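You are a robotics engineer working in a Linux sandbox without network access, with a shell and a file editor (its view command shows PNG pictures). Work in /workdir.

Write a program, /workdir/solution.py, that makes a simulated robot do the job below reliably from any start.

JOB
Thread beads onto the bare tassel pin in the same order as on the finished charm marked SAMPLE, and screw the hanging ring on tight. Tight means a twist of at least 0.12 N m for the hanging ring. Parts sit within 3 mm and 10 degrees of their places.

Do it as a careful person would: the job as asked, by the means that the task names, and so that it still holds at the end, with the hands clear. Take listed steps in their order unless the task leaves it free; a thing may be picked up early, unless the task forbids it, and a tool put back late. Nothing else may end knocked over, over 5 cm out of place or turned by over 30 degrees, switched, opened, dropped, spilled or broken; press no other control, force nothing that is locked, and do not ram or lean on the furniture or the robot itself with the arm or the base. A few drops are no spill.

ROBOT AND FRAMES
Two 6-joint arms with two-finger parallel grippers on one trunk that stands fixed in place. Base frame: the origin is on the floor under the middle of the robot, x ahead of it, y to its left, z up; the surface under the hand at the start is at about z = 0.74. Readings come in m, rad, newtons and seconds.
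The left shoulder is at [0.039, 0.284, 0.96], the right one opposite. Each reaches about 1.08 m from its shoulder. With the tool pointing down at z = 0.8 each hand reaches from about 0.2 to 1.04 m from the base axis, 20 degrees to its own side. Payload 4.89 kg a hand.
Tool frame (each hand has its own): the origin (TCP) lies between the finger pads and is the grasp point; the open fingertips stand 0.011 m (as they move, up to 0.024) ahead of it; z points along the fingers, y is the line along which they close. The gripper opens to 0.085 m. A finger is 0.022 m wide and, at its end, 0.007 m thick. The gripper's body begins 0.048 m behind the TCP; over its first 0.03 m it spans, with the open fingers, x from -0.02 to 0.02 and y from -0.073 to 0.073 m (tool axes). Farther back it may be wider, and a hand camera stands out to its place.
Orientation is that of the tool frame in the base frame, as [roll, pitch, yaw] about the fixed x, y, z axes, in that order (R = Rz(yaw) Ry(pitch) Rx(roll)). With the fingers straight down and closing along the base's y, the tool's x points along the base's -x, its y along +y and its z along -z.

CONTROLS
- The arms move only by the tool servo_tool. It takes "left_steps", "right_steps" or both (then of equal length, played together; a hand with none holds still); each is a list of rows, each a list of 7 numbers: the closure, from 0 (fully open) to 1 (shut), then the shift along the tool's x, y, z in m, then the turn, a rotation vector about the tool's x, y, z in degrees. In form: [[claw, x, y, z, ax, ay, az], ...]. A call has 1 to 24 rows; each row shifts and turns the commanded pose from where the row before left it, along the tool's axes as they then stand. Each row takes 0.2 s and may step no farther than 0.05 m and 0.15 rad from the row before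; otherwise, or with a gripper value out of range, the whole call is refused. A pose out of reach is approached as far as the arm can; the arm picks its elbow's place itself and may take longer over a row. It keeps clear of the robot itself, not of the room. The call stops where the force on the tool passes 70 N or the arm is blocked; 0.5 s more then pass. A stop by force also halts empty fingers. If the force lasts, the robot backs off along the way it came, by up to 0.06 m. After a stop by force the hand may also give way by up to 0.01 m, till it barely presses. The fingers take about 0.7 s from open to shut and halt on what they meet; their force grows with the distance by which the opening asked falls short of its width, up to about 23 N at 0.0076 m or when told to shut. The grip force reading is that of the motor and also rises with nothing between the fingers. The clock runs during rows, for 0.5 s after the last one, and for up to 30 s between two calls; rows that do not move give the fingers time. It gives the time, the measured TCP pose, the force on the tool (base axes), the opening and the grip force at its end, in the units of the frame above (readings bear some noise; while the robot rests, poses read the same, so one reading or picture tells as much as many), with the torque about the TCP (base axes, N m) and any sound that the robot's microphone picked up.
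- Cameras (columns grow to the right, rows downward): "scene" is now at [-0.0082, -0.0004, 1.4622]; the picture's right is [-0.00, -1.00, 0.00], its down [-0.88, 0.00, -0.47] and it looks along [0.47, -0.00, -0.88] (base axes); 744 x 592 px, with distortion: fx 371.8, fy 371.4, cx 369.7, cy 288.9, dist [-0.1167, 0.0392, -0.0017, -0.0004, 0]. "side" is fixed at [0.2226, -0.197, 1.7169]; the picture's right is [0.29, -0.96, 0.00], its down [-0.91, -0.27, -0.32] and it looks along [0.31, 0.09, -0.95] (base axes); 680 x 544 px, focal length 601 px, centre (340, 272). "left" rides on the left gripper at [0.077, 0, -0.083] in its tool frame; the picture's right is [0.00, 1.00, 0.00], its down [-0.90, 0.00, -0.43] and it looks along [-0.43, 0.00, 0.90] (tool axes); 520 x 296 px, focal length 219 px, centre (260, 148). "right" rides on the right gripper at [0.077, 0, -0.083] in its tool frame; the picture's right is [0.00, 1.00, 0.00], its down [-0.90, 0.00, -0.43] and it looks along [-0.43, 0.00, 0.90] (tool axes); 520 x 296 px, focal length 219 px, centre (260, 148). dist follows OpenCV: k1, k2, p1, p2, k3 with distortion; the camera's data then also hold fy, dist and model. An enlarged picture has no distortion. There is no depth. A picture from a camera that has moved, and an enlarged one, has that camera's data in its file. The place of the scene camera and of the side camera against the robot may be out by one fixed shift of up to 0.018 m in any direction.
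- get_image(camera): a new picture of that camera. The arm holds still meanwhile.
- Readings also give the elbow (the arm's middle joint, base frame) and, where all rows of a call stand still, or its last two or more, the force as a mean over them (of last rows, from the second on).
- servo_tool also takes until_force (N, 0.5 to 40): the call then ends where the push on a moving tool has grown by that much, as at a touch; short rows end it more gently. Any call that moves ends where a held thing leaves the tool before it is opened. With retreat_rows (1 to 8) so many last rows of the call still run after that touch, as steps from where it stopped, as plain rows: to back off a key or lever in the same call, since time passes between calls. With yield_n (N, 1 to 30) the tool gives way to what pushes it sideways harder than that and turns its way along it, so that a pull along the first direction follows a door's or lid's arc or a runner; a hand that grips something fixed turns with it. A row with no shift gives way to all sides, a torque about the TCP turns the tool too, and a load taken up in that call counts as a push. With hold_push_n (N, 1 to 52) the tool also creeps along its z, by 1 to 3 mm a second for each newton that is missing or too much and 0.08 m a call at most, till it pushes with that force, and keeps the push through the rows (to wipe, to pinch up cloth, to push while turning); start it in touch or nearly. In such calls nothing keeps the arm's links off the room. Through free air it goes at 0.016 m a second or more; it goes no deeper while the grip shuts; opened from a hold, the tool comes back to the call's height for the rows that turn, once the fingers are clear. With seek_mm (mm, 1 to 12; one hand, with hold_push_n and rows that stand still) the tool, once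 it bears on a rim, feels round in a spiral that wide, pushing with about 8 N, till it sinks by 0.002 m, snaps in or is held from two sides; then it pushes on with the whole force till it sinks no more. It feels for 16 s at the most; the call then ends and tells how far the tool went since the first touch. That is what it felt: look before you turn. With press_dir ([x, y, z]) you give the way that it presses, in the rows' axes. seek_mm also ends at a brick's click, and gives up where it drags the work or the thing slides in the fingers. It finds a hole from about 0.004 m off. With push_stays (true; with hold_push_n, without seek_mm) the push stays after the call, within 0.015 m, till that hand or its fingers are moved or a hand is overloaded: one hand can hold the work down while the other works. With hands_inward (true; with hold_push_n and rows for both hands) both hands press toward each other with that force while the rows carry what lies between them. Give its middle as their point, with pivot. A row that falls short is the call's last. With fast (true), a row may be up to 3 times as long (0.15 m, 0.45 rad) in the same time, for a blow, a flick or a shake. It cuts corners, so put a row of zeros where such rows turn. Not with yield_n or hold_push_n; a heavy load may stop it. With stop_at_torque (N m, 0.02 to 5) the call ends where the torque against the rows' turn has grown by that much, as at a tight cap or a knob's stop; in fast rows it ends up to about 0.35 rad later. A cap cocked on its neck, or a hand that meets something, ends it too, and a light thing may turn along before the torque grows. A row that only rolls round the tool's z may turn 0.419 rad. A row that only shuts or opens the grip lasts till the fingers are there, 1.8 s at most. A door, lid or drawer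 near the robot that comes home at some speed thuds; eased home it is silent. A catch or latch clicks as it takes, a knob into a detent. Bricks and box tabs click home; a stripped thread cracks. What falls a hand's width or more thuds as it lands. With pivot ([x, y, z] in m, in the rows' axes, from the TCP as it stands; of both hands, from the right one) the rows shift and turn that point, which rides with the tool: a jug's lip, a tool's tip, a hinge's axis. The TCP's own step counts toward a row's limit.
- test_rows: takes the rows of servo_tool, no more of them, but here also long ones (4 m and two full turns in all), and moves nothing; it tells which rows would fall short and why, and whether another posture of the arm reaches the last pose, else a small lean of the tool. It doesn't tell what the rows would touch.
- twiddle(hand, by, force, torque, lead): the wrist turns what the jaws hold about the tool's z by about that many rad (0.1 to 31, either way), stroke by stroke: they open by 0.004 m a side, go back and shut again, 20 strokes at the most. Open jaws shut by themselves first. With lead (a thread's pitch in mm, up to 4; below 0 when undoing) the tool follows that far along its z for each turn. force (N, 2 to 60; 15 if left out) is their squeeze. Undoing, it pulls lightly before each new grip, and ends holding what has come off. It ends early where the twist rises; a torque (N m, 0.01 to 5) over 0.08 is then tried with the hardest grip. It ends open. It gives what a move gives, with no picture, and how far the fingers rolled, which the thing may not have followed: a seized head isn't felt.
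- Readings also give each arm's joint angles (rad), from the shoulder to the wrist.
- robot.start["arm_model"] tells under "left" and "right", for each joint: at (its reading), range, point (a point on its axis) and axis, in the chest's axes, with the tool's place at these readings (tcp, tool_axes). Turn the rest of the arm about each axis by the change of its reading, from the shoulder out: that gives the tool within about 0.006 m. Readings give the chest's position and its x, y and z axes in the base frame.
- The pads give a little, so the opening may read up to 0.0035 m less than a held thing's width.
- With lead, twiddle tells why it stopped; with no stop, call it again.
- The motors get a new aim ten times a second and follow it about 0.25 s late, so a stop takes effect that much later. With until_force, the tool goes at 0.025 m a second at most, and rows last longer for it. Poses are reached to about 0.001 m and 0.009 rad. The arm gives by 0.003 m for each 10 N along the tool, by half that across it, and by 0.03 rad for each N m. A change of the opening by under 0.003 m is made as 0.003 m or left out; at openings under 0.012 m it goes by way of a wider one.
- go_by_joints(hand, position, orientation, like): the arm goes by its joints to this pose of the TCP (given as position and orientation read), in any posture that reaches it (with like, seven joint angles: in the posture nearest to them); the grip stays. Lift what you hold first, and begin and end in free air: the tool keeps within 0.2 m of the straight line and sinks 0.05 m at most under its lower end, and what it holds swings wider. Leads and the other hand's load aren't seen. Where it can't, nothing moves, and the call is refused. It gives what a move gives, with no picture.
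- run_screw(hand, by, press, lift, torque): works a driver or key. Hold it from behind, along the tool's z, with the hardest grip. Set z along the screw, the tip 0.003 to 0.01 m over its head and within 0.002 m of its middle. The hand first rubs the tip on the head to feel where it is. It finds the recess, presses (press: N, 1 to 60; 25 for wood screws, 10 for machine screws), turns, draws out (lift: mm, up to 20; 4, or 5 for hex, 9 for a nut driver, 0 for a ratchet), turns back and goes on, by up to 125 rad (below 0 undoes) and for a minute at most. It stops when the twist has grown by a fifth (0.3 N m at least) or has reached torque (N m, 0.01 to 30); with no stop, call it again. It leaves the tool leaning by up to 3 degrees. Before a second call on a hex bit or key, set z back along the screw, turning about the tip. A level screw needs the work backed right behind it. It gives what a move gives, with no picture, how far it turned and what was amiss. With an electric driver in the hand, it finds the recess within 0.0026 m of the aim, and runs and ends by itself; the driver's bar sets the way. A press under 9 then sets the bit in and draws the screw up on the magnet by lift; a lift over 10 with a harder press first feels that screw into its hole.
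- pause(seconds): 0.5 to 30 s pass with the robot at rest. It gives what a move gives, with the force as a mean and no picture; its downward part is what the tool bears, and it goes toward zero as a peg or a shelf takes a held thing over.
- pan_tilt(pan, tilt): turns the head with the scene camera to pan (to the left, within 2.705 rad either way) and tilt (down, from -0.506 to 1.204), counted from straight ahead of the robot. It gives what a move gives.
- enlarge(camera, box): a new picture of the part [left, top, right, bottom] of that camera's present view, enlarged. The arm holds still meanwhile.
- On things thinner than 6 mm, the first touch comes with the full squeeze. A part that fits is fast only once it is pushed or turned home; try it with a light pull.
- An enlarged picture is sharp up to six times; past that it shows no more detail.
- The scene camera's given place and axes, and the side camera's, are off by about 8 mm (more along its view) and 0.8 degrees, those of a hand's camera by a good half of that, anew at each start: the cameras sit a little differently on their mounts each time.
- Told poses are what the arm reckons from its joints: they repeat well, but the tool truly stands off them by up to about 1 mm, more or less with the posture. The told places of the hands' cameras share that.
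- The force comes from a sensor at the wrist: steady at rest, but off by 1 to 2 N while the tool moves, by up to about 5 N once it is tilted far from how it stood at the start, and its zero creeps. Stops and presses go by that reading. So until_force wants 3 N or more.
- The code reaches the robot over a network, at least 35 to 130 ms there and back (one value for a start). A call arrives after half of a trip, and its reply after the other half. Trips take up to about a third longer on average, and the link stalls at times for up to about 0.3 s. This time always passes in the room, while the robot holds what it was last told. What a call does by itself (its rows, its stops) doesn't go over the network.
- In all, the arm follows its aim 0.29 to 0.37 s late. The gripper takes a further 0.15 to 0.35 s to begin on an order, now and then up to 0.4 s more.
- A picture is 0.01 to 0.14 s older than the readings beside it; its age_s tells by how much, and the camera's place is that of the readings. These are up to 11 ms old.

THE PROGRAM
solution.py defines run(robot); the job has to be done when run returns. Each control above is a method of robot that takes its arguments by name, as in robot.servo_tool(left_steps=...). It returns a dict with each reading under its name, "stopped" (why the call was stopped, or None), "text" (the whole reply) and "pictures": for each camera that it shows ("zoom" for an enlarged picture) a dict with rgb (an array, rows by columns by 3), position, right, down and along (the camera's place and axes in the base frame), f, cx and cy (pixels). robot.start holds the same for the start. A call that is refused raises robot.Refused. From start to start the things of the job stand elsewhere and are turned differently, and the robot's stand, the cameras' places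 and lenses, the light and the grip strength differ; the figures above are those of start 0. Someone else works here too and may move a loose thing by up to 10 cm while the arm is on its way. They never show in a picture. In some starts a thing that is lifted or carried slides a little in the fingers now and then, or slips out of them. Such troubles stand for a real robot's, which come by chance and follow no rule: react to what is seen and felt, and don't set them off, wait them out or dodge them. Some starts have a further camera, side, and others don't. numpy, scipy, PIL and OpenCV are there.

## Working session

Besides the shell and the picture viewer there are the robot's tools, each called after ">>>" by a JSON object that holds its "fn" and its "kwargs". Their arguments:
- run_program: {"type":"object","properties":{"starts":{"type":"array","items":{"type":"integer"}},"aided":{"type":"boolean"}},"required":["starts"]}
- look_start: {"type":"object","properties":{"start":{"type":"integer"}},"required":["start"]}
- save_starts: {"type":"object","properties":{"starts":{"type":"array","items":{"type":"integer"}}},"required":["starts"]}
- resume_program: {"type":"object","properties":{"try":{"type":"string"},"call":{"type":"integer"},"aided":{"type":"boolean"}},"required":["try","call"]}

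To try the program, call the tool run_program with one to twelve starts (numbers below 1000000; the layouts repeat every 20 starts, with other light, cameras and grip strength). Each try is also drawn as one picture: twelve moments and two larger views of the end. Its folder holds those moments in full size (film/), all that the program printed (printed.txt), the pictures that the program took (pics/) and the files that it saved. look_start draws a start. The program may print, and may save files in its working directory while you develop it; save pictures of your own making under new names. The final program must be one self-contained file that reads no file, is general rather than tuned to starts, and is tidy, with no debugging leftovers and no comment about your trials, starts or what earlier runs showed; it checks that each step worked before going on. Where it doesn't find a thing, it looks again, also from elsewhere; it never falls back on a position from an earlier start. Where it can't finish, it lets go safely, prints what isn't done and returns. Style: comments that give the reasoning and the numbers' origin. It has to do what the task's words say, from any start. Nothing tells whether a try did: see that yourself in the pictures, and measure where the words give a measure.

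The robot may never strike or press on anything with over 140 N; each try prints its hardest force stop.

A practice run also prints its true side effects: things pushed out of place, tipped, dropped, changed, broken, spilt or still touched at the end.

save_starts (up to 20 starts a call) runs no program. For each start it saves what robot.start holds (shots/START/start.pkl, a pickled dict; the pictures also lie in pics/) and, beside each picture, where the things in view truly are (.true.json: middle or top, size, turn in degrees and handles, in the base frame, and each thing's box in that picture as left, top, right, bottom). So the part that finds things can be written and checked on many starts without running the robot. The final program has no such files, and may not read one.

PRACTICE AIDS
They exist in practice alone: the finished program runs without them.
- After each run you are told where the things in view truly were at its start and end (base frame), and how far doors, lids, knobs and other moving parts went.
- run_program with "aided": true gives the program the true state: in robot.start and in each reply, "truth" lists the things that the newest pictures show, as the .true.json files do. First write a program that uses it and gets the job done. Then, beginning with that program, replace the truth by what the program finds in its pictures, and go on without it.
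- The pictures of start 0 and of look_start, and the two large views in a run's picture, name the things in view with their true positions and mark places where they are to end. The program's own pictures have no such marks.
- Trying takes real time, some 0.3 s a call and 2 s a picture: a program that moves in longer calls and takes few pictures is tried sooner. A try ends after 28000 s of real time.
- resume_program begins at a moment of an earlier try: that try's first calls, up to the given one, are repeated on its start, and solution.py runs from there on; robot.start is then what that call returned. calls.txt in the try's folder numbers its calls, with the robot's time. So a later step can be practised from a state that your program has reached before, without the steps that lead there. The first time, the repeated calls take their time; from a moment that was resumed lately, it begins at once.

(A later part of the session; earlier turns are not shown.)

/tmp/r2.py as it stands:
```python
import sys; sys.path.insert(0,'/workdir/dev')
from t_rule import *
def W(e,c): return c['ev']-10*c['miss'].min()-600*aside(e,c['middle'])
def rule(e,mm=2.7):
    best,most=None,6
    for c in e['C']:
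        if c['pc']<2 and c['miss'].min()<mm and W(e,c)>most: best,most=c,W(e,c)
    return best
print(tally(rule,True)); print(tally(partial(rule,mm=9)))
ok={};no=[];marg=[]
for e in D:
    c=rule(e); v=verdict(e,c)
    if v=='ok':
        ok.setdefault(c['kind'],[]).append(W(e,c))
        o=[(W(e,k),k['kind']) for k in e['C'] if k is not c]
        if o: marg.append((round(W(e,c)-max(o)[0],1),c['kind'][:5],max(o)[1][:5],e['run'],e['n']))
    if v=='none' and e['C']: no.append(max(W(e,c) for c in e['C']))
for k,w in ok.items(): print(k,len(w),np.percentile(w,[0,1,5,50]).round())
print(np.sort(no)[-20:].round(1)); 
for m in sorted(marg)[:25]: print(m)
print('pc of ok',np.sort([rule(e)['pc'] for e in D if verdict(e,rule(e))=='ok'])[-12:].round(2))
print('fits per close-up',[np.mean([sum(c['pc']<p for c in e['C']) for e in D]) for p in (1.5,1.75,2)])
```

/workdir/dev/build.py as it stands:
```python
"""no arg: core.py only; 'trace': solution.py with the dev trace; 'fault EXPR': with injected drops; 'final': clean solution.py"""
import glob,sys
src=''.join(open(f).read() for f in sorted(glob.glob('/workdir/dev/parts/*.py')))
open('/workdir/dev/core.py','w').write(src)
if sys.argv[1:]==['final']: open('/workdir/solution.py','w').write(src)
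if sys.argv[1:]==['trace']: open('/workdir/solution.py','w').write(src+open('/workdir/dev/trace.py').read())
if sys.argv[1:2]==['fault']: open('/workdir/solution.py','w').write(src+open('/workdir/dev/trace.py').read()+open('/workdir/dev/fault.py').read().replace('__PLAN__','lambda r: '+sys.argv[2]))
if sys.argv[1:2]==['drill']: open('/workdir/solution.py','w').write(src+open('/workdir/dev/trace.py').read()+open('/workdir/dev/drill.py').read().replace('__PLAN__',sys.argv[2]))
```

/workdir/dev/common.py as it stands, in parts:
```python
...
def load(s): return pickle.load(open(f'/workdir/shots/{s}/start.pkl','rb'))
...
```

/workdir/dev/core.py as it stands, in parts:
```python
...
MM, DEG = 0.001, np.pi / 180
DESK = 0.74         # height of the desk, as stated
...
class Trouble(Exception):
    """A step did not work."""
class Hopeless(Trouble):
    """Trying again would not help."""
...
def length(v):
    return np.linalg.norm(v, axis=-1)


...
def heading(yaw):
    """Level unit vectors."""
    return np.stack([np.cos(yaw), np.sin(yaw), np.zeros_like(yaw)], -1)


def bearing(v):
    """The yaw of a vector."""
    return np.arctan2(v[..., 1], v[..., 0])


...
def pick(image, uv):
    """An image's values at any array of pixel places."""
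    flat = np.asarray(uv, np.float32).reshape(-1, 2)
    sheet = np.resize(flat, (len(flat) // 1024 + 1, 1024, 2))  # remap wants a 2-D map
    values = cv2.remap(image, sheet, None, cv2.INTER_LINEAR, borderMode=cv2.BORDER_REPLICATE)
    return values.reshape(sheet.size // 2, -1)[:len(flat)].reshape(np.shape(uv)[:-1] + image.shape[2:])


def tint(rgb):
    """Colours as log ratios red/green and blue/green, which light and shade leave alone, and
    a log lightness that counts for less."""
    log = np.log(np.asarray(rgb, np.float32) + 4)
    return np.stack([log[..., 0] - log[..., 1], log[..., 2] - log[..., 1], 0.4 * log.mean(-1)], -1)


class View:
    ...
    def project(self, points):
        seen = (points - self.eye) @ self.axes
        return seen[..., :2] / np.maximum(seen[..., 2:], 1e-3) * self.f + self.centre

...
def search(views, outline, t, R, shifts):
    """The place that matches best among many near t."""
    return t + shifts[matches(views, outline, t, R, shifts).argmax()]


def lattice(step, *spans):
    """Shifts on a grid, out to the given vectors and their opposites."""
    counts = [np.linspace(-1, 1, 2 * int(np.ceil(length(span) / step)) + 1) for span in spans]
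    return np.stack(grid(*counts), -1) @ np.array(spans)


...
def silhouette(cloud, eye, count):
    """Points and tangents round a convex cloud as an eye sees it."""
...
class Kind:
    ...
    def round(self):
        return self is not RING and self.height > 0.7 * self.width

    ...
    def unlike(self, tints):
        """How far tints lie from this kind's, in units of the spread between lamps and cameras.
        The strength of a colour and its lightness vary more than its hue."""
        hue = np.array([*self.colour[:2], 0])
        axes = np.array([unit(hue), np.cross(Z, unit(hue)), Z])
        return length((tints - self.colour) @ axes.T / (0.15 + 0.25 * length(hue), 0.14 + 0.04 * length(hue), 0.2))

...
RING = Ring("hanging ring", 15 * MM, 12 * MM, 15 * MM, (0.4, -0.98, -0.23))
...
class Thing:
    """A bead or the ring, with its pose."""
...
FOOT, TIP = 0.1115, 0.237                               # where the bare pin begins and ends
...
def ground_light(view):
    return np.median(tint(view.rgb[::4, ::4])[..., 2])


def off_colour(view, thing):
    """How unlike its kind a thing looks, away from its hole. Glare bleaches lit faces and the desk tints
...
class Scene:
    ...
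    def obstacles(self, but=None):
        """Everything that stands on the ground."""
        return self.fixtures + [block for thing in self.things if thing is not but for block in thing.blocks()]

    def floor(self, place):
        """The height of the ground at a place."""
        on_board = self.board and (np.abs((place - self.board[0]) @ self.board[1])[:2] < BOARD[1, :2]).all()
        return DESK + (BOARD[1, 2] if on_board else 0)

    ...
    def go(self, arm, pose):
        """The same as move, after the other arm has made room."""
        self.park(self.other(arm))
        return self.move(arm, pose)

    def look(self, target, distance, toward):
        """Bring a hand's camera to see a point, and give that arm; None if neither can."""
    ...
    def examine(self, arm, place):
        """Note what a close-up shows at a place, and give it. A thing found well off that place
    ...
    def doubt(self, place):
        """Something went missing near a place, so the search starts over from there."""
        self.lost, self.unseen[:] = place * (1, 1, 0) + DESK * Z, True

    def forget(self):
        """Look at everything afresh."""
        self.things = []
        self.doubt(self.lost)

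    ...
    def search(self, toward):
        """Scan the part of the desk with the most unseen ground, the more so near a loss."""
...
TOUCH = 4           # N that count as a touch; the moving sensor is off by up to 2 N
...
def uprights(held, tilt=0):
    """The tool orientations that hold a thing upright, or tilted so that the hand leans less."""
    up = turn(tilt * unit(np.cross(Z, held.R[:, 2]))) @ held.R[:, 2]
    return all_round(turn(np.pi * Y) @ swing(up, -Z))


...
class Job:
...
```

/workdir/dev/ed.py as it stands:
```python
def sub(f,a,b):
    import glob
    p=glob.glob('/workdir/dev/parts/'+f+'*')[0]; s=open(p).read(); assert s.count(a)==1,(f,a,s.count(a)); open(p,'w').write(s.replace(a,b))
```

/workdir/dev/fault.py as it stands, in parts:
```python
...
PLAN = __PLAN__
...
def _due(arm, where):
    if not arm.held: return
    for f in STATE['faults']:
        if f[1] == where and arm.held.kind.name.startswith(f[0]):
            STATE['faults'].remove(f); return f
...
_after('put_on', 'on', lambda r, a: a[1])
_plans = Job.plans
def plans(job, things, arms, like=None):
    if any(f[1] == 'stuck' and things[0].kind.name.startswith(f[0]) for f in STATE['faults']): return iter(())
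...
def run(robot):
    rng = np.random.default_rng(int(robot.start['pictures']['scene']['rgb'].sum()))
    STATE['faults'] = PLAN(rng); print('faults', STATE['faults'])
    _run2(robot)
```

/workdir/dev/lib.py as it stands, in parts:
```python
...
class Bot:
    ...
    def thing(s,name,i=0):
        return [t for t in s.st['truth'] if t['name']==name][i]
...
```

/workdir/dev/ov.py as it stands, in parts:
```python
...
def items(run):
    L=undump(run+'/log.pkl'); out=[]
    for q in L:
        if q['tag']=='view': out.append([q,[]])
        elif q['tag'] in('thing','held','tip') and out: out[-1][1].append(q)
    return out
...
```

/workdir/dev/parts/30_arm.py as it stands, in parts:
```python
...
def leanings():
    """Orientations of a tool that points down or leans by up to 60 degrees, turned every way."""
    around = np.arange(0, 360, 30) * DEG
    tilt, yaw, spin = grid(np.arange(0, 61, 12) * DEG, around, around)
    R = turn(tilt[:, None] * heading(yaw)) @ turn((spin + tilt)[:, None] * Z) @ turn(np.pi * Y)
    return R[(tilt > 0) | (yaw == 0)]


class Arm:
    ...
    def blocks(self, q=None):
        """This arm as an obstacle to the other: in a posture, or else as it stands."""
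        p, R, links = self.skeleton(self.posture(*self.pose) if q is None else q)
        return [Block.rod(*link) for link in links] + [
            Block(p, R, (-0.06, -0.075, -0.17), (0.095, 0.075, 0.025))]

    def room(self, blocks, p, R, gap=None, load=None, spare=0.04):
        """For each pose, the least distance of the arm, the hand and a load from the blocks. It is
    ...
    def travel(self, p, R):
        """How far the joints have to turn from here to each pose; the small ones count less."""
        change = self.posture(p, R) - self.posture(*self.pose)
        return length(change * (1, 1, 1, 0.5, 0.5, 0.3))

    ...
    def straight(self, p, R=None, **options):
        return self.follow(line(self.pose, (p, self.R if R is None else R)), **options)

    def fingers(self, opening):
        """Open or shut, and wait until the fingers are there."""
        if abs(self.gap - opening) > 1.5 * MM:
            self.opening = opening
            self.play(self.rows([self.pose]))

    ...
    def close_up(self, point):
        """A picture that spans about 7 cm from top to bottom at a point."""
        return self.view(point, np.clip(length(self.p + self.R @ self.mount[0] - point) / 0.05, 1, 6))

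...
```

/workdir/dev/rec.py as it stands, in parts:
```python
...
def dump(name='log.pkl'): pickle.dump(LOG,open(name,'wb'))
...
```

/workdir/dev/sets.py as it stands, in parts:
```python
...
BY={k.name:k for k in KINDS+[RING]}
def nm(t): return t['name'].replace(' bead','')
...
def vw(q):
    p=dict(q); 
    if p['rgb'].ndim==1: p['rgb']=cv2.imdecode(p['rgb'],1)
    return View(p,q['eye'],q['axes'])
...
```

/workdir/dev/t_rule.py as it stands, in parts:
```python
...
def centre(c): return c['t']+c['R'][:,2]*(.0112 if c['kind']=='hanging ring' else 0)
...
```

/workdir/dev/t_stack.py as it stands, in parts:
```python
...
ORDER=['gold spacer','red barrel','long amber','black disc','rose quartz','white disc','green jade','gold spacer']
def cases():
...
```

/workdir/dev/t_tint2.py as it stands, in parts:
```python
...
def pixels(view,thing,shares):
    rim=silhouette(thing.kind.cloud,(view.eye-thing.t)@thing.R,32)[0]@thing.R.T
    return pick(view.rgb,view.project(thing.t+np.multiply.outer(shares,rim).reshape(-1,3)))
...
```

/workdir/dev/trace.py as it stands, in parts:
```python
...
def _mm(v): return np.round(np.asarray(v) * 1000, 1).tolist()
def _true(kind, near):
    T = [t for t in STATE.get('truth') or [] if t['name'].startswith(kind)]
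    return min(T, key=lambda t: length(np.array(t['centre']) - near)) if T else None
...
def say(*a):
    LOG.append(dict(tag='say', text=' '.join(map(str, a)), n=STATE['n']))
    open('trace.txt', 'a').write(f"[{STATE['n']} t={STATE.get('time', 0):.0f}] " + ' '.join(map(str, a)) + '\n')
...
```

View /workdir/dev/v.png

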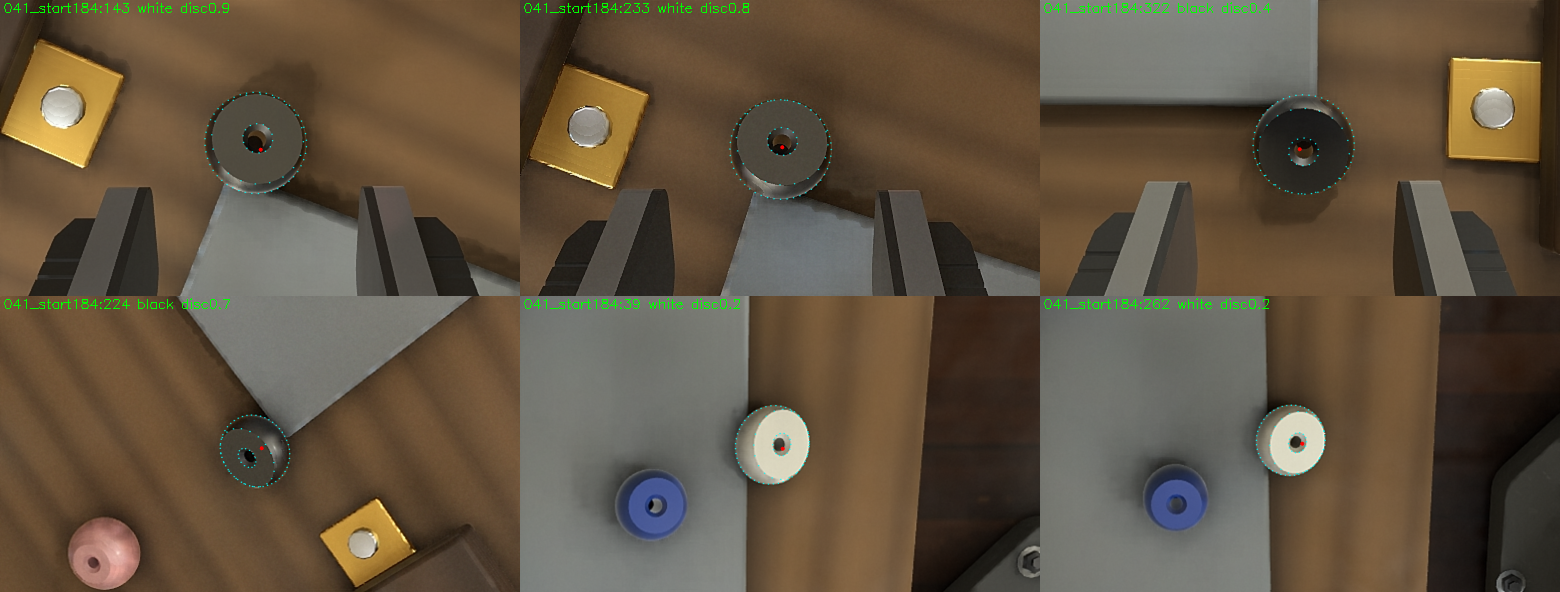

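```bash
cd /workdir; cat > /tmp/r4.py <<'E'
import sys,os; sys.path.insert(0,'/workdir/dev')
from sets import *
from multiprocessing import Pool
cv2.setNumThreads(1)
def thirds(v,th):
    rim = silhouette(th.kind.cloud, (v.eye - th.t) @ th.R, 32)[0] @ th.R.T
    points = th.t + np.multiply.outer(np.arange(0.5, 0.97, 0.02), rim).reshape(-1, 3)
    px = tint(pick(v.rgb, v.project(points)))
    return np.array([np.median(t,0) for t in np.array_split(px[np.argsort(px[:,2])],3)])
def per(run):
    try: L=pickle.load(open(f'/workdir/runs/{run}/log.pkl','rb'))
    except FileNotFoundError: return []
    out=[]
    for e in L:
        if e['tag']=='view': q=e
        if e['tag']=='thing' and q.get('truth'):
            th=Thing(BY[e['kind']],e['t'],e['R']); c=th.t+th.R[:,2]*(.0112 if th.kind is RING else 0)
            T=[t for t in q['truth'] if nm(t) in BY and length(np.array(t['centre'])-c)<.004]
            if T and (nm(T[0])==e['kind'] or 'disc' in nm(T[0]) and 'disc' in e['kind']):
                v=vw(q); out.append((nm(T[0]),thirds(v,th),ground_light(v),run,q['n'],th.t[2]>.8))
    return out
runs=[os.path.basename(p) for p in sorted(glob.glob('/workdir/runs/0[2-4]*'))]
with Pool(2) as P: R=sum(P.map(per,runs,1),[])
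pickle.dump(R,open('/tmp/thirds.pkl','wb'))
for pin in (False,True):
  for w in ((1,0,0),(.75,.25,0),(.6,.4,0),(.5,.5,0),(.4,.6,0),(1/3,1/3,1/3),(.5,0,.5)):
    B,W=(np.array([t[:,2]@w-g for k,t,g,_,_,p in R if k==n and p==pin]) for n in('black disc','white disc'))
    print(pin,np.round(w,2),len(B),np.percentile(B,[0,50,98,99.5,100]).round(2),len(W),np.percentile(W,[0,.5,2,50,100]).round(2))
for k in BY: print(k,[np.percentile([t[:2,2].mean()-g for kk,t,g,_,_,p in R if kk==k and p==pin] or [0],[0,2,50,98,100]).round(2).tolist() for pin in (False,True)])
E
time python /tmp/r4.py; cat > /tmp/r5.py <<'E'
import sys; sys.path.insert(0,'/workdir/dev')
from t_stack import *
out={}
for run,c,view,foot,n,sample in cases():
    light=ground_light(view); facing=bearing(view.eye-foot)
    shifts=lattice(0.4*MM,2*MM*heading(facing+np.pi/2),2*MM*Z); front=heading(facing+np.arange(-50,51,10)*DEG)
    for name in ORDER[:n]:
        kind=BY[name]; t=search([view],partial(flank_outline,kind),foot+kind.height/2*Z,np.eye(3),shifts)
        skin=t+0.48*kind.width*front+np.outer((-0.2,0,0.2),kind.height*Z)[:,None]
        out.setdefault(name,[]).append(np.median(tint(pick(view.rgb,view.project(skin))),(0,1))[2]-light); foot=np.r_[t[:2],foot[2]+kind.height]
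for k,v in out.items(): print('stack',k,len(v),np.percentile(v,[0,2,50,98,100]).round(2))
E
python /tmp/r5.py
```

```text
False [1 0 0] 329 [-0.55 -0.32 -0.2  -0.09 -0.02] 303 [-0.12 -0.05  0.    0.26  0.35]
False [0.75 0.25 0.  ] 329 [-0.43 -0.27 -0.15 -0.09 -0.01] 303 [-0.03  0.03  0.08  0.28  0.36]
False [0.6 0.4 0. ] 329 [-0.43 -0.23 -0.1  -0.06 -0.01] 303 [0.03 0.08 0.13 0.29 0.36]
False [0.5 0.5 0. ] 329 [-0.43 -0.21 -0.06 -0.02 -0.01] 303 [0.07 0.11 0.16 0.3  0.36]
False [0.4 0.6 0. ] 329 [-0.42 -0.18 -0.01  0.02  0.04] 303 [0.1  0.14 0.18 0.31 0.37]
False [0.33 0.33 0.33] 329 [-0.42 -0.15  0.04  0.07  0.08] 303 [0.12 0.16 0.19 0.32 0.37]
False [0.5 0.  0.5] 329 [-0.42 -0.2  -0.04 -0.01 -0.  ] 303 [0.08 0.12 0.16 0.3  0.37]
True [1 0 0] 58 [-0.34 -0.24 -0.1  -0.1  -0.1 ] 55 [0.07 0.08 0.08 0.22 0.4 ]
True [0.75 0.25 0.  ] 58 [-0.3  -0.18 -0.09 -0.07 -0.06] 55 [0.14 0.14 0.14 0.26 0.41]
True [0.6 0.4 0. ] 58 [-0.29 -0.15 -0.08 -0.05 -0.04] 55 [0.17 0.17 0.17 0.28 0.42]
True [0.5 0.5 0. ] 58 [-0.29 -0.14 -0.04 -0.03 -0.03] 55 [0.19 0.19 0.19 0.29 0.42]
True [0.4 0.6 0. ] 58 [-0.29 -0.12 -0.02 -0.01 -0.01] 55 [0.2  0.21 0.21 0.31 0.43]
True [0.33 0.33 0.33] 58 [-0.27 -0.09  0.03  0.03  0.04] 55 [0.22 0.22 0.23 0.32 0.44]
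True [0.5 0.  0.5] 58 [-0.27 -0.12 -0.01 -0.01 -0.  ] 55 [0.2  0.2  0.2  0.3  0.43]
gold spacer [[-0.24, -0.18, -0.03, 0.15, 0.18], [-0.15, -0.1, -0.0, 0.1, 0.16]]
red barrel [[-0.4, -0.32, -0.17, -0.07, -0.03], [-0.25, -0.24, -0.14, -0.02, -0.02]]
long amber [[-0.31, -0.24, -0.08, 0.02, 0.05], [-0.14, -0.12, -0.04, 0.08, 0.1]]
black disc [[-0.43, -0.34, -0.21, -0.06, -0.01], [-0.29, -0.27, -0.14, -0.04, -0.03]]
rose quartz [[-0.11, -0.05, 0.1, 0.22, 0.24], [0.03, 0.05, 0.16, 0.29, 0.31]]
white disc [[0.07, 0.16, 0.3, 0.35, 0.36], [0.19, 0.19, 0.29, 0.42, 0.42]]
green jade [[-0.26, -0.23, -0.09, 0.02, 0.02], [-0.18, -0.17, -0.01, 0.11, 0.13]]
blue barrel [[-0.31, -0.29, -0.18, -0.13, -0.09], [0.0, 0.0, 0.0, 0.0, 0.0]]
purple amethyst [[-0.2, -0.19, -0.12, -0.06, -0.0], [0.0, 0.0, 0.0, 0.0, 0.0]]
hanging ring [[-0.35, -0.31, -0.17, 0.01, 0.11], [0.0, 0.0, 0.0, 0.0, 0.0]]
stack gold spacer 675 [-0.51 -0.45 -0.26 -0.05  0.01]
stack red barrel 365 [-0.46 -0.41 -0.34 -0.16 -0.12]
stack long amber 344 [-0.3  -0.28 -0.2  -0.03  0.01]
stack black disc 340 [-0.51 -0.46 -0.39 -0.18 -0.15]
stack rose quartz 333 [-0.02 -0.01  0.05  0.23  0.27]
stack white disc 333 [0.09 0.1  0.16 0.35 0.39]
stack green jade 319 [-0.25 -0.22 -0.17  0.02  0.07]
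real	0m14.527s
user	0m18.571s
sys	0m2.557s
```

```bash
cd /workdir; python - <<'E'
import pickle
L=pickle.load(open('runs/041_start195/log.pkl','rb'))
for q in L:
    if q['tag']=='view' and q['n'] in (126,133,300):
        print([t for t in q['truth'] if 'amber' in t['name']])
E
cat dev/drill.py; sed -n 115,125p runs/041_start195/calls.txt | cut -c1-150; grep -n "floor\|scene.ground\|obstacles(but" dev/parts/*
```

```text
[{'name': 'long amber bead', 'centre': [0.598, -0.098, 0.861], 'size': [0.027, 0.027, 0.03], 'yaw': -158.0, 'tilt': 0, 'foot_top_z': [0.846, 0.876]}]
[{'name': 'long amber bead', 'centre': [0.598, -0.098, 0.861], 'size': [0.027, 0.027, 0.03], 'yaw': -158.0, 'tilt': 0, 'foot_top_z': [0.846, 0.876]}]
[{'name': 'long amber bead', 'centre': [0.598, -0.098, 0.861], 'size': [0.027, 0.027, 0.03], 'yaw': -158.0, 'tilt': 0, 'foot_top_z': [0.846, 0.876]}]

# ================================================================ DEV DRILL (drop and recover, over and over)
KINDS_TO_DRILL = __PLAN__
def _do(job):
    scene = job.scene; rng = np.random.default_rng(int(scene.arms[0].robot.start['pictures']['scene']['rgb'].sum()))
    views = scene.explore(); job.study_pin(); job.study_sample(); scene.find_board(views)
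    BY = {k.name[:3]: k for k in KINDS + [RING]}
    job.recount = lambda: None
    for name in KINDS_TO_DRILL:
        kind = BY[name.lower()]; notes = []
        job.set_count(8 if kind is RING else job.order.index(kind))
        for tries in range(8):
            try:
                job.let_go(); job.loop = None
                arm = job.pick_up(kind); g = arm.grip
                notes.append(f"[tilt {np.degrees(np.arccos(abs(g.thing.R[2, 2]))):.0f} lean {np.degrees(np.arccos(-g.R[2, 2])):.0f} gap {arm.gap * 1e3:.0f}{' D' * g.detour}]")
                if g.thing.fallen:
                    job.set_down(arm); notes.append(f'down lean {np.degrees(np.arccos(-arm.R[2, 2])):.0f}'); continue
                if name == 'HAN':
                    n0 = STATE['n']; job.put_on(arm, SEAT / 2); notes.append(f'entered {job.entered(arm, arm.held) * 1e3:.1f} calls {STATE["n"] - n0}')
                    job.release(arm); arm.close_up(job.tip); T = _true('hanging', arm.p)
                    print(name, *notes, 'END', T and (_mm(np.array(T['centre']) - job.tip), T['tilt'])); return
                if kind is RING:
                    if not any(job.sight_pin(arm, k) and job.line_up(arm) for k in range(4)): raise Trouble('not lined up')
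                    T = _true('hanging', arm.p); P = _true('tassel pin', arm.p)
                    notes.append(f"OK off {_mm(np.array(T['centre'])[:2] - (P['centre'][:2] if P else job.tip[:2]))} z {_mm(T['centre'][2] - 1.0085)} tilt {T['tilt']}")
                else:
                    job.put_on(arm, 0.005); notes.append('OK')
                arm.straight(arm.p + 0.04 * Z, step=0.01)
                for _ in range(20):
                    where = scene.pin[0] + scene.pin[1] @ (rng.uniform(-.13, .1), rng.uniform(-.3, -.09), rng.uniform(.15, .28))
                    R = turn(rng.normal(0, .25, 3)) @ arm.R
                    if scene.move(arm, (where, R)): break
                say('DRILL drop', _mm(arm.p)); o = arm.grip.opening; arm.held = None; arm.fingers(o); scene.doubt(arm.p)
                break
            except Hopeless as e: notes.append('HOPELESS ' + str(e)); print(name, *notes); return
            except job.mishaps as e: notes.append('<' + ' '.join(str(e).split()[:6]) + '>')
        print(name, *notes); say('DRILL', name, *notes)
Job.do = _do
115 121.7 s servo_tool
116 123.2 s servo_tool
117 123.2 s enlarge
118 125.2 s servo_tool
119 125.3 s test_rows
120 128.9 s servo_tool
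121 130.4 s servo_tool
122 131.3 s servo_tool
123 131.7 s test_rows
124 134.8 s servo_tool
125 134.9 s enlarge
dev/parts/30_arm.py:249:        size = np.floor(whole / zoom)
dev/parts/45_find.py:139:def locate(view, kind, place, floor):
dev/parts/45_find.py:147:        height = (DESK if leaning else floor) - (kind.cloud @ R.T)[:, 2].min()
dev/parts/45_find.py:169:def identify(view, place, floor, kinds=(*KINDS, RING)):
dev/parts/45_find.py:178:            thing = locate(view, kind, place, floor)
dev/parts/50_scene.py:29:    def floor(self, place):
dev/parts/50_scene.py:178:            thing = identify(view, place, self.floor(place))
dev/parts/60_grips.py:74:    obstacles, up = scene.obstacles(but=thing), Z if thing.fallen else thing.R[:, 2]
dev/parts/60_grips.py:78:        p, R, hold = placings(point, width, width + spread, best + off[keep] * DEG, pitch[keep], scene.ground)
dev/parts/60_grips.py:83:        able = (room > 2 * MM) & (arm.room(scene.ground, p, R, width) > 0.5 * MM)
dev/parts/60_grips.py:95:    obstacles, floor, R = scene.obstacles(but=thing), scene.floor(thing.t), leanings()
dev/parts/60_grips.py:96:    edges = [block for block in scene.ground if block.centre[2] > floor]
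dev/parts/60_grips.py:109:            p[:, 2] = floor + high - tips[..., 2].min(1)
dev/parts/60_grips.py:111:            able = (room > 2 * MM) & (np.min([arm.room(scene.ground, p + step, R, 0) for step in (0, shift)], 0) > 0)
dev/parts/70_job.py:266:        free = nearest(scene.obstacles() + scene.ground[1:], scene.cells)
dev/parts/70_job.py:272:                able = (arm.room(scene.obstacles(), p, R, opening, held) > 0.015) & (arm.room(scene.ground, p, R) > 0)
```

```bash
cd /workdir; python - <<'E'
import sys; sys.path.insert(0,'dev')
from ed import sub
# lightness
sub('45','''    """How unlike its kind a thing looks, away from its hole. Glare bleaches lit faces and the desk tints
    shaded ones, so the hue is that of its darkest or its middle third; the lightness is the darkest's."""''',
'''    """How unlike its kind a thing looks, away from its hole. Glare bleaches lit faces and the desk tints
    shaded ones, so the hue is that of its darkest or its middle third, and the lightness lies between."""''')
sub('45','''    dark, middle, _ = (np.median(third, 0) for third in np.array_split(pixels[np.argsort(pixels[:, 2])], 3))
    return thing.kind.unlike(np.array([(*hue[:2], dark[2] - ground_light(view)) for hue in (dark, middle)])).min()
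''','''    tints = np.array([np.median(third, 0) for third in np.array_split(pixels[np.argsort(pixels[:, 2])], 3)[:2]])
    tints[:, 2] = tints[:, 2].mean() - ground_light(view)
    return thing.kind.unlike(tints).min()
''')
sub('45','''    stack, light = [], ground_light(view)
''','''    stack, light = [], ground_light(view) - 0.1     # flanks get a fifth less light than tops
''')
for a,b in (("(0.37, -0.93, -0.18)","(0.37, -0.93, -0.08)"),("(1.12, -0.33, -0.26)","(1.12, -0.33, -0.19)"),("(0.64, -1.15, -0.1)","(0.64, -1.15, -0.08)"),
            ("(0.09, -0.1, -0.36)","(0.09, -0.1, -0.23)"),("(0.37, -0.09, 0.07)","(0.37, -0.09, 0.12)"),("(0.04, -0.1, 0.12)","(0.04, -0.1, 0.29)"),
            ("(-0.55, -0.38, -0.14)","(-0.55, -0.38, -0.08)"),("(-0.19, 0.52, -0.21)","(-0.19, 0.52, -0.18)"),("(0.41, 0.53, -0.15)","(0.41, 0.53, -0.12)"),("(0.4, -0.98, -0.23)","(0.4, -0.98, -0.17)")):
    sub('25',a,b)
# things on a stand
sub('40','''FOOT, TIP = 0.1115, 0.237                               # where the bare pin begins and ends
''','''PLATE, FOOT, TIP = 0.106, 0.1115, 0.237                 # heights of the top plate and the bare pin's ends
''')
sub('45','''        leaning = 0.9 < abs(R[2, 2]) < 0.99 and not kind.round
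        height = (DESK if leaning else floor) - (kind.cloud @ R.T)[:, 2].min()
''','''        on_edge = 0.9 < abs(R[2, 2]) < 0.99 and not kind.round and floor < DESK + 0.01
        height = (DESK if on_edge else floor) - (kind.cloud @ R.T)[:, 2].min()
''')
sub('50','''        """The height of the ground at a place."""
        on_board''','''        """The height of what lies under a place: a stand's top plate, the board or the desk."""
        if place[2] > DESK + PLATE:
            return DESK + PLATE
        on_board''')
sub('50','''    def obstacles(self, but=None):
        """Everything that stands on the ground."""
        return self.fixtures + [block for thing in self.things if thing is not but for block in thing.blocks()]
''','''    def obstacles(self, but=None):
        """Everything that stands on the ground."""
        return self.fixtures + [block for thing in self.things if thing is not but for block in thing.blocks()]

    def around(self, thing):
        """The obstacles round a thing, and its ground. To a thing on a stand, that stand is ground."""
        low = [block for block in self.stands if block.centre[2] + block.half[2] < self.floor(thing.t)]
        return [block for block in self.obstacles(but=thing) if block not in low], self.ground + low
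''')
sub('50','''    def find(self, kind):
        """The things of a kind. If none is known, the desk is searched from above, and then
        all over again from other sides."""
        for x, y in ((0, 0), (-0.5, 0), (0, -0.5), (0, 0.5)):
            while self.unseen.any() and not any(thing.kind is kind for thing in self.things):
                self.search(self.pin[1] @ (x, y, 1))
            found = [thing for thing in self.things if thing.kind is kind]
            if found:
                return found
            self.forget()
        raise Hopeless(f"no {kind.name} was found on the desk")
''','''    def search_plate(self, stand, side, toward):
        """Look at one end of a stand's top plate, where something that slipped may have landed."""
        t, R = stand
        end = t + R @ (0, side * 0.03, PLATE + 0.01)
        arm = self.look(end, 0.25, toward + 0.6 * side * R[:, 1])
        for along in (0, -0.012, 0.012) if arm else ():
            if self.examine(arm, end + along * R[:, 0]):
                break

    def find(self, kind):
        """The things of a kind. If none is known, the desk and the stands are searched from above,
        and then all over again from other sides."""
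        def known():
            return [thing for thing in self.things if thing.kind is kind]

        for toward in np.array([Z, Z - X / 2, Z - Y / 2, Z + Y / 2]) @ self.pin[1].T:
            while self.unseen.any() and not known():
                self.search(toward)
            for stand, side in product((self.pin, self.sample), (-1, 1)):
                if not known():
                    self.search_plate(stand, side, toward)
            if known():
                return known()
            self.forget()
        raise Hopeless(f"no {kind.name} was found")
''')
sub('00','from itertools import islice','from itertools import islice, product')
sub('60','''    obstacles, up = scene.obstacles(but=thing), Z if thing.fallen else thing.R[:, 2]
''','''    (obstacles, ground), up = scene.around(thing), Z if thing.fallen else thing.R[:, 2]
''')
sub('60','pitch[keep], scene.ground)','pitch[keep], ground)')
sub('60','(arm.room(scene.ground, p, R, width) > 0.5 * MM)','(arm.room(ground, p, R, width) > 0.5 * MM)')
sub('60','''    obstacles, floor, R = scene.obstacles(but=thing), scene.floor(thing.t), leanings()
    edges = [block for block in scene.ground if block.centre[2] > floor]
''','''    (obstacles, ground), floor, R = scene.around(thing), scene.floor(thing.t), leanings()
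    edges = [block for block in ground if block.centre[2] > floor]
''')
sub('60','np.min([arm.room(scene.ground, p + step, R, 0) for step in (0, shift)], 0)','np.min([arm.room(ground, p + step, R, 0) for step in (0, shift)], 0)')
E
python dev/build.py trace; cd dev; python t_stack.py; cat > /tmp/r6.py <<'E'
import sys; sys.path.insert(0,'/workdir/dev')
from t_rule import *
from sets import vw
cur_=None
for e in D:
    if cur_!=e['run']:
        cur_=e['run']; V={q['n']:q for q in pickle.load(open(f"/workdir/runs/{cur_}/log.pkl",'rb')) if q['tag']=='view'}
    C=[c for c in e['C'] if c['ev']>4]
    if C: v=vw(V[e['n']])
    for c in C: c['miss']=np.array([off_colour(v,Thing(BY[c['kind']],c['t'],c['R']))])
exec(open('/tmp/r2.py').read().split('from t_rule import *')[1].replace("c['pc']<2 ","c['pc']<1.8 ").replace('[:25]','[:14]'))
E
time python /tmp/r6.py
```

```text
unreadable 033_start160 242
0 of 366
wrong 027_start125 794 true [('hangi', 8, 103)] -> gold  ['gold  pc0.2 sc0.55 ev20 m0.3 d3 t88', 'black pc1.6 sc0.38 ev6 m2.5 d5 t21', 'hangi pc0.4 sc0.41 ev14 m0.5 d5 t78']
missed 027_start125 813 true [('long ', 6, 0)] -> None ['gold  pc1.3 sc0.41 ev9 m1.5 d3 t88', 'hangi pc1.2 sc0.36 ev8 m1.3 d3 t0']
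missed 032_start142 228 true [('red b', 1, 85)] -> None ['red b pc0.6 sc0.56 ev12 m0.9 d0 t89', 'rose  pc0.5 sc0.47 ev8 m2.3 d1 t89']
missed 032_start156 469 true [('long ', 10, 85)] -> None ['gold  pc2.0 sc0.54 ev20 m2.4 d2 t20', 'red b pc1.7 sc0.42 ev10 m1.8 d4 t21', 'long  pc1.7 sc0.48 ev15 m1.6 d8 t0', 'black pc0.6 sc0.44 ev12 m2.7 d4 t89', 'rose  pc1.2 sc0.40 ev8 m2.6 d6 t20', 'hangi pc1.9 sc0.35 ev6 m1.6 d6 t82']
{'ok': 2223, 'none': 1513, 'wrong': 1, 'missed': 3}
{'ok': 2223, 'none': 1513, 'wrong': 1, 'missed': 3}
purple amethyst 147 [25. 26. 32. 39.]
gold spacer 331 [34. 35. 38. 44.]
blue barrel 119 [30. 31. 35. 43.]
black disc 196 [22. 23. 33. 43.]
rose quartz 258 [17. 23. 26. 41.]
white disc 176 [23. 37. 41. 47.]
green jade 153 [14. 21. 23. 41.]
long amber 199 [14. 18. 22. 42.]
hanging ring 452 [ 8. 21. 29. 52.]
red barrel 192 [16. 19. 22. 42.]
[1.5 1.8 1.9 1.9 2.6 2.7 2.8 3.3 3.3 3.4 3.8 3.8 4.  4.  4.1 4.1 4.3 4.3 4.4 5.1]
(np.float64(2.3), 'green', 'purpl', '032_start156', 453)
(np.float64(2.8), 'hangi', 'gold ', '027_start125', 1007)
(np.float64(3.8), 'white', 'black', '027_start129', 600)
(np.float64(4.7), 'hangi', 'gold ', '031_start124', 154)
(np.float64(5.1), 'black', 'white', '022_start136', 227)
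(np.float64(5.2), 'white', 'black', '032_start149', 507)
(np.float64(5.8), 'black', 'white', '022_start129', 128)
(np.float64(5.8), 'gold ', 'black', '020_start104', 34)
(np.float64(5.8), 'green', 'purpl', '032_start156', 455)
(np.float64(6.0), 'black', 'white', '032_start156', 35)
(np.float64(6.9), 'hangi', 'gold ', '027_start125', 1080)
(np.float64(7.5), 'black', 'white', '020_start117', 120)
(np.float64(8.1), 'black', 'white', '020_start111', 122)
(np.float64(8.5), 'rose ', 'purpl', '032_start155', 88)
pc of ok [1.08 1.09 1.1  1.13 1.19 1.19 1.21 1.21 1.31 1.33 1.37 1.59]
fits per close-up [np.float64(3.6294117647058823), np.float64(4.810962566844919), np.float64(5.653208556149733)]
real	0m21.798s
user	0m21.060s
sys	0m0.531s
```

```bash
cd /workdir; python - <<'E'
s=open('dev/fault.py').read()
s=s.replace("_plans = Job.plans\n","""_pick = Job.pick_up
def pick_up(job, kind):
    arm = _pick(job, kind); sc = job.scene
    if arm.grip.thing.t[2] > .8: print('   picked from the plate:', kind.name, 'lean', round(np.degrees(np.arccos(-arm.R[2, 2]))), 'detour' * arm.grip.detour)
    if not arm.grip.thing.fallen and _due(arm, 'plate'):
        rng = STATE['rng']; held = arm.held; o = arm.grip.opening
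        for _ in range(30):
            t, S = (sc.pin, sc.pin, sc.sample)[rng.integers(3)]
            R = np.concatenate([leanings(), uprights(held)]); low = np.array([(held.kind.cloud @ (r @ held.R)[2]).min() for r in R])
            p = t + S @ (rng.uniform(-.008, .008), rng.choice([-1, 1]) * rng.uniform(.027, .033), PLATE + .004) - low[:, None] * Z - R @ held.t
            ok = np.min([arm.room(sc.obstacles(), p - d * R[..., 2], R, o) for d in (0, .025, .05)], 0) > .002
            cost = np.where(ok, -3 * np.abs((R @ held.R)[:, 2, 2]) + rng.uniform(0, .5, len(R)) + .2 * arm.travel(p, R), np.inf); i = cost.argmin()
            if ok[i] and sc.go(arm, (p[i] - .05 * R[i][:, 2], R[i])):
                arm.straight(p[i], step=.004, until_force=TOUCH); arm.held = None; arm.fingers(o); arm.straight(p[i] - .05 * R[i][:, 2], step=.005)
                arm.close_up(p[i]); T = _true(kind.name, p[i])
                print('put on a plate:', kind.name, T and (_mm((np.array(T['centre']) - t) @ S), T['tilt'])); say('FAULT plate', kind.name, T)
                sc.doubt(arm.p); sc.unseen[:] = False
                if kind.name[:4] == 'gold': sc.things = [x for x in sc.things if x.kind is not kind]
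                raise Trouble('injected')
        print('no way to the plate', kind.name)
    return arm
Job.pick_up = pick_up
_plans = Job.plans
""").replace("    STATE['faults'] = PLAN(rng);","    STATE['rng'] = rng; STATE['faults'] = PLAN(rng);")
open('dev/fault.py','w').write(s)
E
python dev/build.py fault "[(k,'plate') for k in ['gold','red','long','black','rose','white','green','hanging']]"
```

```text
(no output)
```

>>> {"fn": "run_program", "kwargs": {"starts": [140,143,144,146], "aided": true}}

```text
start 140: the program ran to its end; ended at 1762 s after 888 calls; force stops 0; side effects: none; picture: runs/042_start140/film.png
truly, at the start (base frame, m): gold spacer bead middle [0.332, 0.024, 0.744], turned 106.0 degrees; red barrel bead middle [0.232, -0.222, 0.749], turned 159.0 degrees; long amber bead middle [0.344, -0.104, 0.755], turned -123.0 degrees; black disc bead middle [0.294, -0.096, 0.744], turned 155.0 degrees; rose quartz bead middle [0.243, -0.102, 0.75], turned -45.0 degrees; white disc bead middle [0.557, -0.137, 0.744], turned -44.0 degrees; green jade bead middle [0.432, 0.132, 0.747], turned -100.0 degrees; gold spacer bead middle [0.49, -0.181, 0.744], turned -105.0 degrees; hanging ring middle [0.322, -0.162, 0.757], turned 96.0 degrees; finished charm middle [0.498, 0.06, 0.885], turned -90.0 degrees; rubber band tin middle [0.473, 0.29, 0.761], turned -93.0 degrees; tassel pin middle [0.438, -0.11, 0.871], turned -90.0 degrees; paper clip box middle [0.378, 0.29, 0.76], turned -86.0 degrees; memo block middle [0.473, 0.425, 0.762], turned -88.0 degrees; staple box middle [0.283, 0.29, 0.759], turned -95.0 degrees
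truly, at the end (base frame, m): gold spacer bead middle [0.438, -0.11, 0.965], turned 67.0 degrees; red barrel bead middle [0.438, -0.11, 0.87], turned -145.0 degrees; long amber bead middle [0.438, -0.109, 0.894], turned -54.0 degrees; black disc bead middle [0.438, -0.11, 0.913], turned 47.0 degrees; rose quartz bead middle [0.438, -0.11, 0.928], turned -161.0 degrees; white disc bead middle [0.437, -0.11, 0.942], turned -20.0 degrees; green jade bead middle [0.437, -0.11, 0.954], turned -159.0 degrees; gold spacer bead middle [0.438, -0.11, 0.856], turned -110.0 degrees; hanging ring middle [0.438, -0.11, 0.987], turned 154.0 degrees
faults [('gold', 'plate'), ('red', 'plate'), ('long', 'plate'), ('black', 'plate'), ('rose', 'plate'), ('white', 'plate'), ('green', 'plate'), ('hanging', 'plate')]
The sample, from the bottom: gold spacer, red barrel, long amber, black disc, rose quartz, white disc, green jade, gold spacer
put on a plate: gold spacer ([3.1, 29.1, 110.0], 0)
Trying again: injected.
   picked from the plate: gold spacer lean 33 
put on a plate: red barrel ([-2.9, 29.1, 115.0], 0)
Trying again: injected.
   picked from the plate: red barrel lean 40 
put on a plate: long amber ([3.4, -22.5, 121.0], 0)
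Trying again: injected.
   picked from the plate: long amber lean 50 
put on a plate: black disc ([5.1, 22.5, 110.0], 0)
Trying again: injected.
Trying again: no grip reaches the black disc where it lay.
Trying again: no grip reaches the black disc where it lay.
put on a plate: rose quartz ([5.2, -29.9, 116.0], 0)
Trying again: injected.
   picked from the plate: rose quartz lean 40 
put on a plate: white disc ([6.1, 32.5, 110.0], 0)
Trying again: injected.
   picked from the plate: white disc lean 30 
put on a plate: green jade ([-2.6, -20.5, 113.0], 0)
Trying again: injected.
Trying again: no grip reaches the green jade where it lay.
Trying again: no grip reaches the green jade where it lay.
Trying again: the green jade could not be put over the tip as it was held.
put on a plate: hanging ring ([46.0, 84.2, 6.0], 104)
Trying again: injected.
Trying again: no grip reaches the hanging ring where it lay.
Trying again: no grip reaches the hanging ring where it lay.
Trying again: no grip reaches the hanging ring where it lay.
Trying again: no grip reaches the hanging ring where it lay.
The ring took 4.1 turns, and a twist of 0.23 N m.
Done.
calls 888 pics 293 real 2405 sim 1762

start 143: the program ran to its end; ended at 1318 s after 900 calls; force stops 0; side effects: none; picture: runs/042_start143/film.png
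truly, at the start (base frame, m): gold spacer bead middle [0.966, -0.012, 0.744], turned -39.0 degrees; red barrel bead middle [0.813, 0.05, 0.749], turned -55.0 degrees; long amber bead middle [0.723, 0.246, 0.755], turned -135.0 degrees; black disc bead middle [1.034, 0.236, 0.75], turned 146.0 degrees; rose quartz bead middle [0.766, 0.146, 0.75], turned 53.0 degrees; white disc bead middle [0.664, 0.356, 0.744], turned -162.0 degrees; green jade bead middle [0.717, 0.31, 0.747], turned 119.0 degrees; gold spacer bead middle [0.654, 0.274, 0.744], turned 55.0 degrees; hanging ring middle [0.871, 0.085, 0.757], turned -14.0 degrees; finished charm middle [0.734, 0.465, 0.885], turned -45.0 degrees; staple box middle [0.419, 0.476, 0.759], turned -50.0 degrees; paper clip box middle [0.486, 0.543, 0.76], turned -41.0 degrees; rubber band tin middle [0.554, 0.61, 0.761], turned -48.0 degrees; blank card box middle [0.327, 0.568, 0.76], turned -42.0 degrees; mini stapler middle [0.395, 0.635, 0.763], turned -51.0 degrees
truly, at the end (base frame, m): gold spacer bead middle [0.812, 0.302, 0.856], turned -39.0 degrees; red barrel bead middle [0.811, 0.302, 0.87], turned 176.0 degrees; long amber bead middle [0.811, 0.303, 0.894], turned 97.0 degrees; black disc bead middle [0.811, 0.303, 0.913], turned 100.0 degrees; rose quartz bead middle [0.811, 0.302, 0.927], turned 88.0 degrees; white disc bead middle [0.812, 0.303, 0.942], turned 115.0 degrees; green jade bead middle [0.811, 0.303, 0.953], turned 18.0 degrees; gold spacer bead middle [0.811, 0.303, 0.965], turned 70.0 degrees; hanging ring middle [0.859, 0.263, 0.753], turned 8.0 degrees
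faults [('gold', 'plate'), ('red', 'plate'), ('long', 'plate'), ('black', 'plate'), ('rose', 'plate'), ('white', 'plate'), ('green', 'plate'), ('hanging', 'plate')]
The sample, from the bottom: gold spacer, red barrel, long amber, black disc, rose quartz, white disc, green jade, gold spacer
put on a plate: gold spacer ([-3.4, 28.3, 110.0], 0)
Trying again: injected.
   picked from the plate: gold spacer lean 50 
put on a plate: red barrel ([-1.0, -30.1, 115.0], 0)
Trying again: injected.
   picked from the plate: red barrel lean 30 
put on a plate: long amber ([-6.6, -28.7, 121.0], 0)
Trying again: injected.
   picked from the plate: long amber lean 30 
put on a plate: black disc ([6.8, 27.1, 110.0], 0)
Trying again: injected.
   picked from the plate: black disc lean 27 
put on a plate: rose quartz ([-0.9, 32.1, 116.0], 0)
Trying again: injected.
   picked from the plate: rose quartz lean 40 
put on a plate: white disc ([-3.5, -25.4, 110.0], 0)
Trying again: injected.
   picked from the plate: white disc lean 37 
put on a plate: green jade ([-7.3, -26.6, 113.0], 0)
Trying again: injected.
   picked from the plate: green jade lean 30 
put on a plate: hanging ring ([6.1, -61.3, 13.0], 67)
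Trying again: injected.
Stopped: no hanging ring was found.
Not done: putting the ring on; screwing the ring tight.
calls 900 pics 405 real 1457 sim 1318

start 144: the program ran to its end; ended at 1036 s after 622 calls; force stops 0; side effects: none; picture: runs/042_start144/film.png
truly, at the start (base frame, m): gold spacer bead middle [0.64, -0.245, 0.75], turned 11.0 degrees; red barrel bead middle [0.525, -0.399, 0.749], turned -15.0 degrees; long amber bead middle [0.625, 0.024, 0.755], turned -156.0 degrees; black disc bead middle [0.698, -0.16, 0.748], turned 92.0 degrees; rose quartz bead middle [0.765, -0.162, 0.75], turned -173.0 degrees; white disc bead middle [0.497, -0.273, 0.748], turned -87.0 degrees; green jade bead middle [0.487, -0.008, 0.747], turned -179.0 degrees; gold spacer bead middle [0.742, -0.039, 0.744], turned -9.0 degrees; hanging ring middle [0.538, 0.113, 0.757], turned 65.0 degrees; finished charm middle [0.748, 0.11, 0.885], turned -90.0 degrees; paper clip box middle [0.628, 0.34, 0.76], turned -86.0 degrees; rubber band tin middle [0.723, 0.34, 0.761], turned -93.0 degrees; staple box middle [0.533, 0.34, 0.759], turned -95.0 degrees; purple amethyst bead middle [0.598, -0.317, 0.756], turned 92.0 degrees; mini stapler middle [0.628, 0.47, 0.763], turned -96.0 degrees; tassel pin middle [0.688, -0.06, 0.871], turned -90.0 degrees
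truly, at the end (base frame, m): gold spacer bead middle [0.689, -0.06, 0.856], turned -10.0 degrees; red barrel bead middle [0.688, -0.06, 0.87], turned -85.0 degrees; long amber bead middle [0.689, -0.06, 0.894], turned -28.0 degrees; black disc bead middle [0.689, -0.06, 0.913], turned -10.0 degrees; rose quartz bead middle [0.688, -0.06, 0.928], turned 91.0 degrees; white disc bead middle [0.688, -0.06, 0.942], turned 178.0 degrees; green jade bead middle [0.688, -0.06, 0.954], turned 112.0 degrees; gold spacer bead middle [0.688, -0.06, 0.965], turned -36.0 degrees; hanging ring middle [0.688, -0.06, 0.987], turned 89.0 degrees
faults [('gold', 'plate'), ('red', 'plate'), ('long', 'plate'), ('black', 'plate'), ('rose', 'plate'), ('white', 'plate'), ('green', 'plate'), ('hanging', 'plate')]
The sample, from the bottom: gold spacer, red barrel, long amber, black disc, rose quartz, white disc, green jade, gold spacer
put on a plate: gold spacer ([0.4, 33.0, 110.0], 0)
Trying again: injected.
   picked from the plate: gold spacer lean 50 
put on a plate: red barrel ([2.7, -25.0, 115.0], 0)
Trying again: injected.
   picked from the plate: red barrel lean 30 
put on a plate: long amber ([-4.6, 26.0, 121.0], 0)
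Trying again: injected.
   picked from the plate: long amber lean 40 
put on a plate: black disc ([-4.6, 29.0, 110.0], 0)
Trying again: injected.
   picked from the plate: black disc lean 40 
put on a plate: rose quartz ([1.7, -32.0, 116.0], 0)
Trying again: injected.
   picked from the plate: rose quartz lean 40 
put on a plate: white disc ([4.7, -30.0, 110.0], 0)
Trying again: injected.
   picked from the plate: white disc lean 40 
put on a plate: green jade ([-3.6, 22.0, 113.0], 0)
Trying again: injected.
   picked from the plate: green jade lean 30 
put on a plate: hanging ring ([-6.6, 29.0, 123.0], 0)
Trying again: injected.
   picked from the plate: hanging ring lean 40 
The ring took 4.1 turns, and a twist of 0.25 N m.
Done.
calls 622 pics 206 real 1401 sim 1036

start 146: the program ran to its end; ended at 1346 s after 754 calls; force stops 0; side effects: none; picture: runs/042_start146/film.png
truly, at the start (base frame, m): gold spacer bead middle [0.299, -0.209, 0.744], turned -152.0 degrees; red barrel bead middle [0.621, -0.038, 0.749], turned 161.0 degrees; long amber bead middle [0.527, -0.425, 0.755], turned 88.0 degrees; black disc bead middle [0.585, -0.302, 0.744], turned -118.0 degrees; rose quartz bead middle [0.302, -0.104, 0.75], turned -165.0 degrees; white disc bead middle [0.412, -0.066, 0.744], turned 166.0 degrees; green jade bead middle [0.648, -0.091, 0.747], turned -80.0 degrees; gold spacer bead middle [0.394, 0.008, 0.744], turned 82.0 degrees; hanging ring middle [0.412, -0.386, 0.757], turned 172.0 degrees; finished charm middle [0.548, 0.11, 0.885], turned -90.0 degrees; tassel pin middle [0.488, -0.06, 0.871], turned -90.0 degrees; purple amethyst bead middle [0.446, -0.315, 0.756], turned 90.0 degrees; blue barrel bead middle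 [0.384, -0.252, 0.755], turned 90.0 degrees; bead board middle [0.448, -0.255, 0.743], turned -90.0 degrees
truly, at the end (base frame, m): gold spacer bead middle [0.488, -0.059, 0.856], turned -147.0 degrees; red barrel bead middle [0.487, -0.06, 0.87], turned 123.0 degrees; long amber bead middle [0.488, -0.06, 0.894], turned 94.0 degrees; black disc bead middle [0.488, -0.06, 0.913], turned -101.0 degrees; rose quartz bead middle [0.487, -0.06, 0.928], turned 129.0 degrees; white disc bead middle [0.488, -0.06, 0.942], turned 31.0 degrees; green jade bead middle [0.488, -0.06, 0.954], turned -36.0 degrees; gold spacer bead middle [0.488, -0.06, 0.965], turned 56.0 degrees; hanging ring middle [0.488, -0.06, 0.987], turned 145.0 degrees
faults [('gold', 'plate'), ('red', 'plate'), ('long', 'plate'), ('black', 'plate'), ('rose', 'plate'), ('white', 'plate'), ('green', 'plate'), ('hanging', 'plate')]
The sample, from the bottom: gold spacer, red barrel, long amber, black disc, rose quartz, white disc, green jade, gold spacer
Trying again: the gold spacer was not seen where it had been.
put on a plate: gold spacer ([6.0, -27.9, 110.0], 0)
Trying again: injected.
   picked from the plate: gold spacer lean 40 
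put on a plate: red barrel ([-5.1, -28.3, 115.0], 0)
Trying again: injected.
   picked from the plate: red barrel lean 50 
put on a plate: long amber ([7.9, 27.1, 121.0], 0)
Trying again: injected.
   picked from the plate: long amber lean 50 
put on a plate: black disc ([-0.1, 27.7, 110.0], 0)
Trying again: injected.
   picked from the plate: black disc lean 40 
put on a plate: rose quartz ([4.9, -26.3, 116.0], 0)
Trying again: injected.
   picked from the plate: rose quartz lean 40 
put on a plate: white disc ([1.9, -26.3, 110.0], 0)
Trying again: injected.
   picked from the plate: white disc lean 40 
put on a plate: green jade ([0.9, 27.7, 113.0], 0)
Trying again: injected.
   picked from the plate: green jade lean 30 
put on a plate: hanging ring ([-2.0, -28.9, 123.0], 0)
Trying again: injected.
Trying again: no grip reaches the hanging ring where it lay.
Trying again: no grip reaches the hanging ring where it lay.
Trying again: no grip reaches the hanging ring where it lay.
Trying again: no grip reaches the hanging ring where it lay.
Trying again: no grip reaches the hanging ring where it lay.
Trying again: no grip reaches the hanging ring where it lay.
The ring took 4.1 turns, and a twist of 0.22 N m.
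Done.
calls 754 pics 280 real 1767 sim 1346
```

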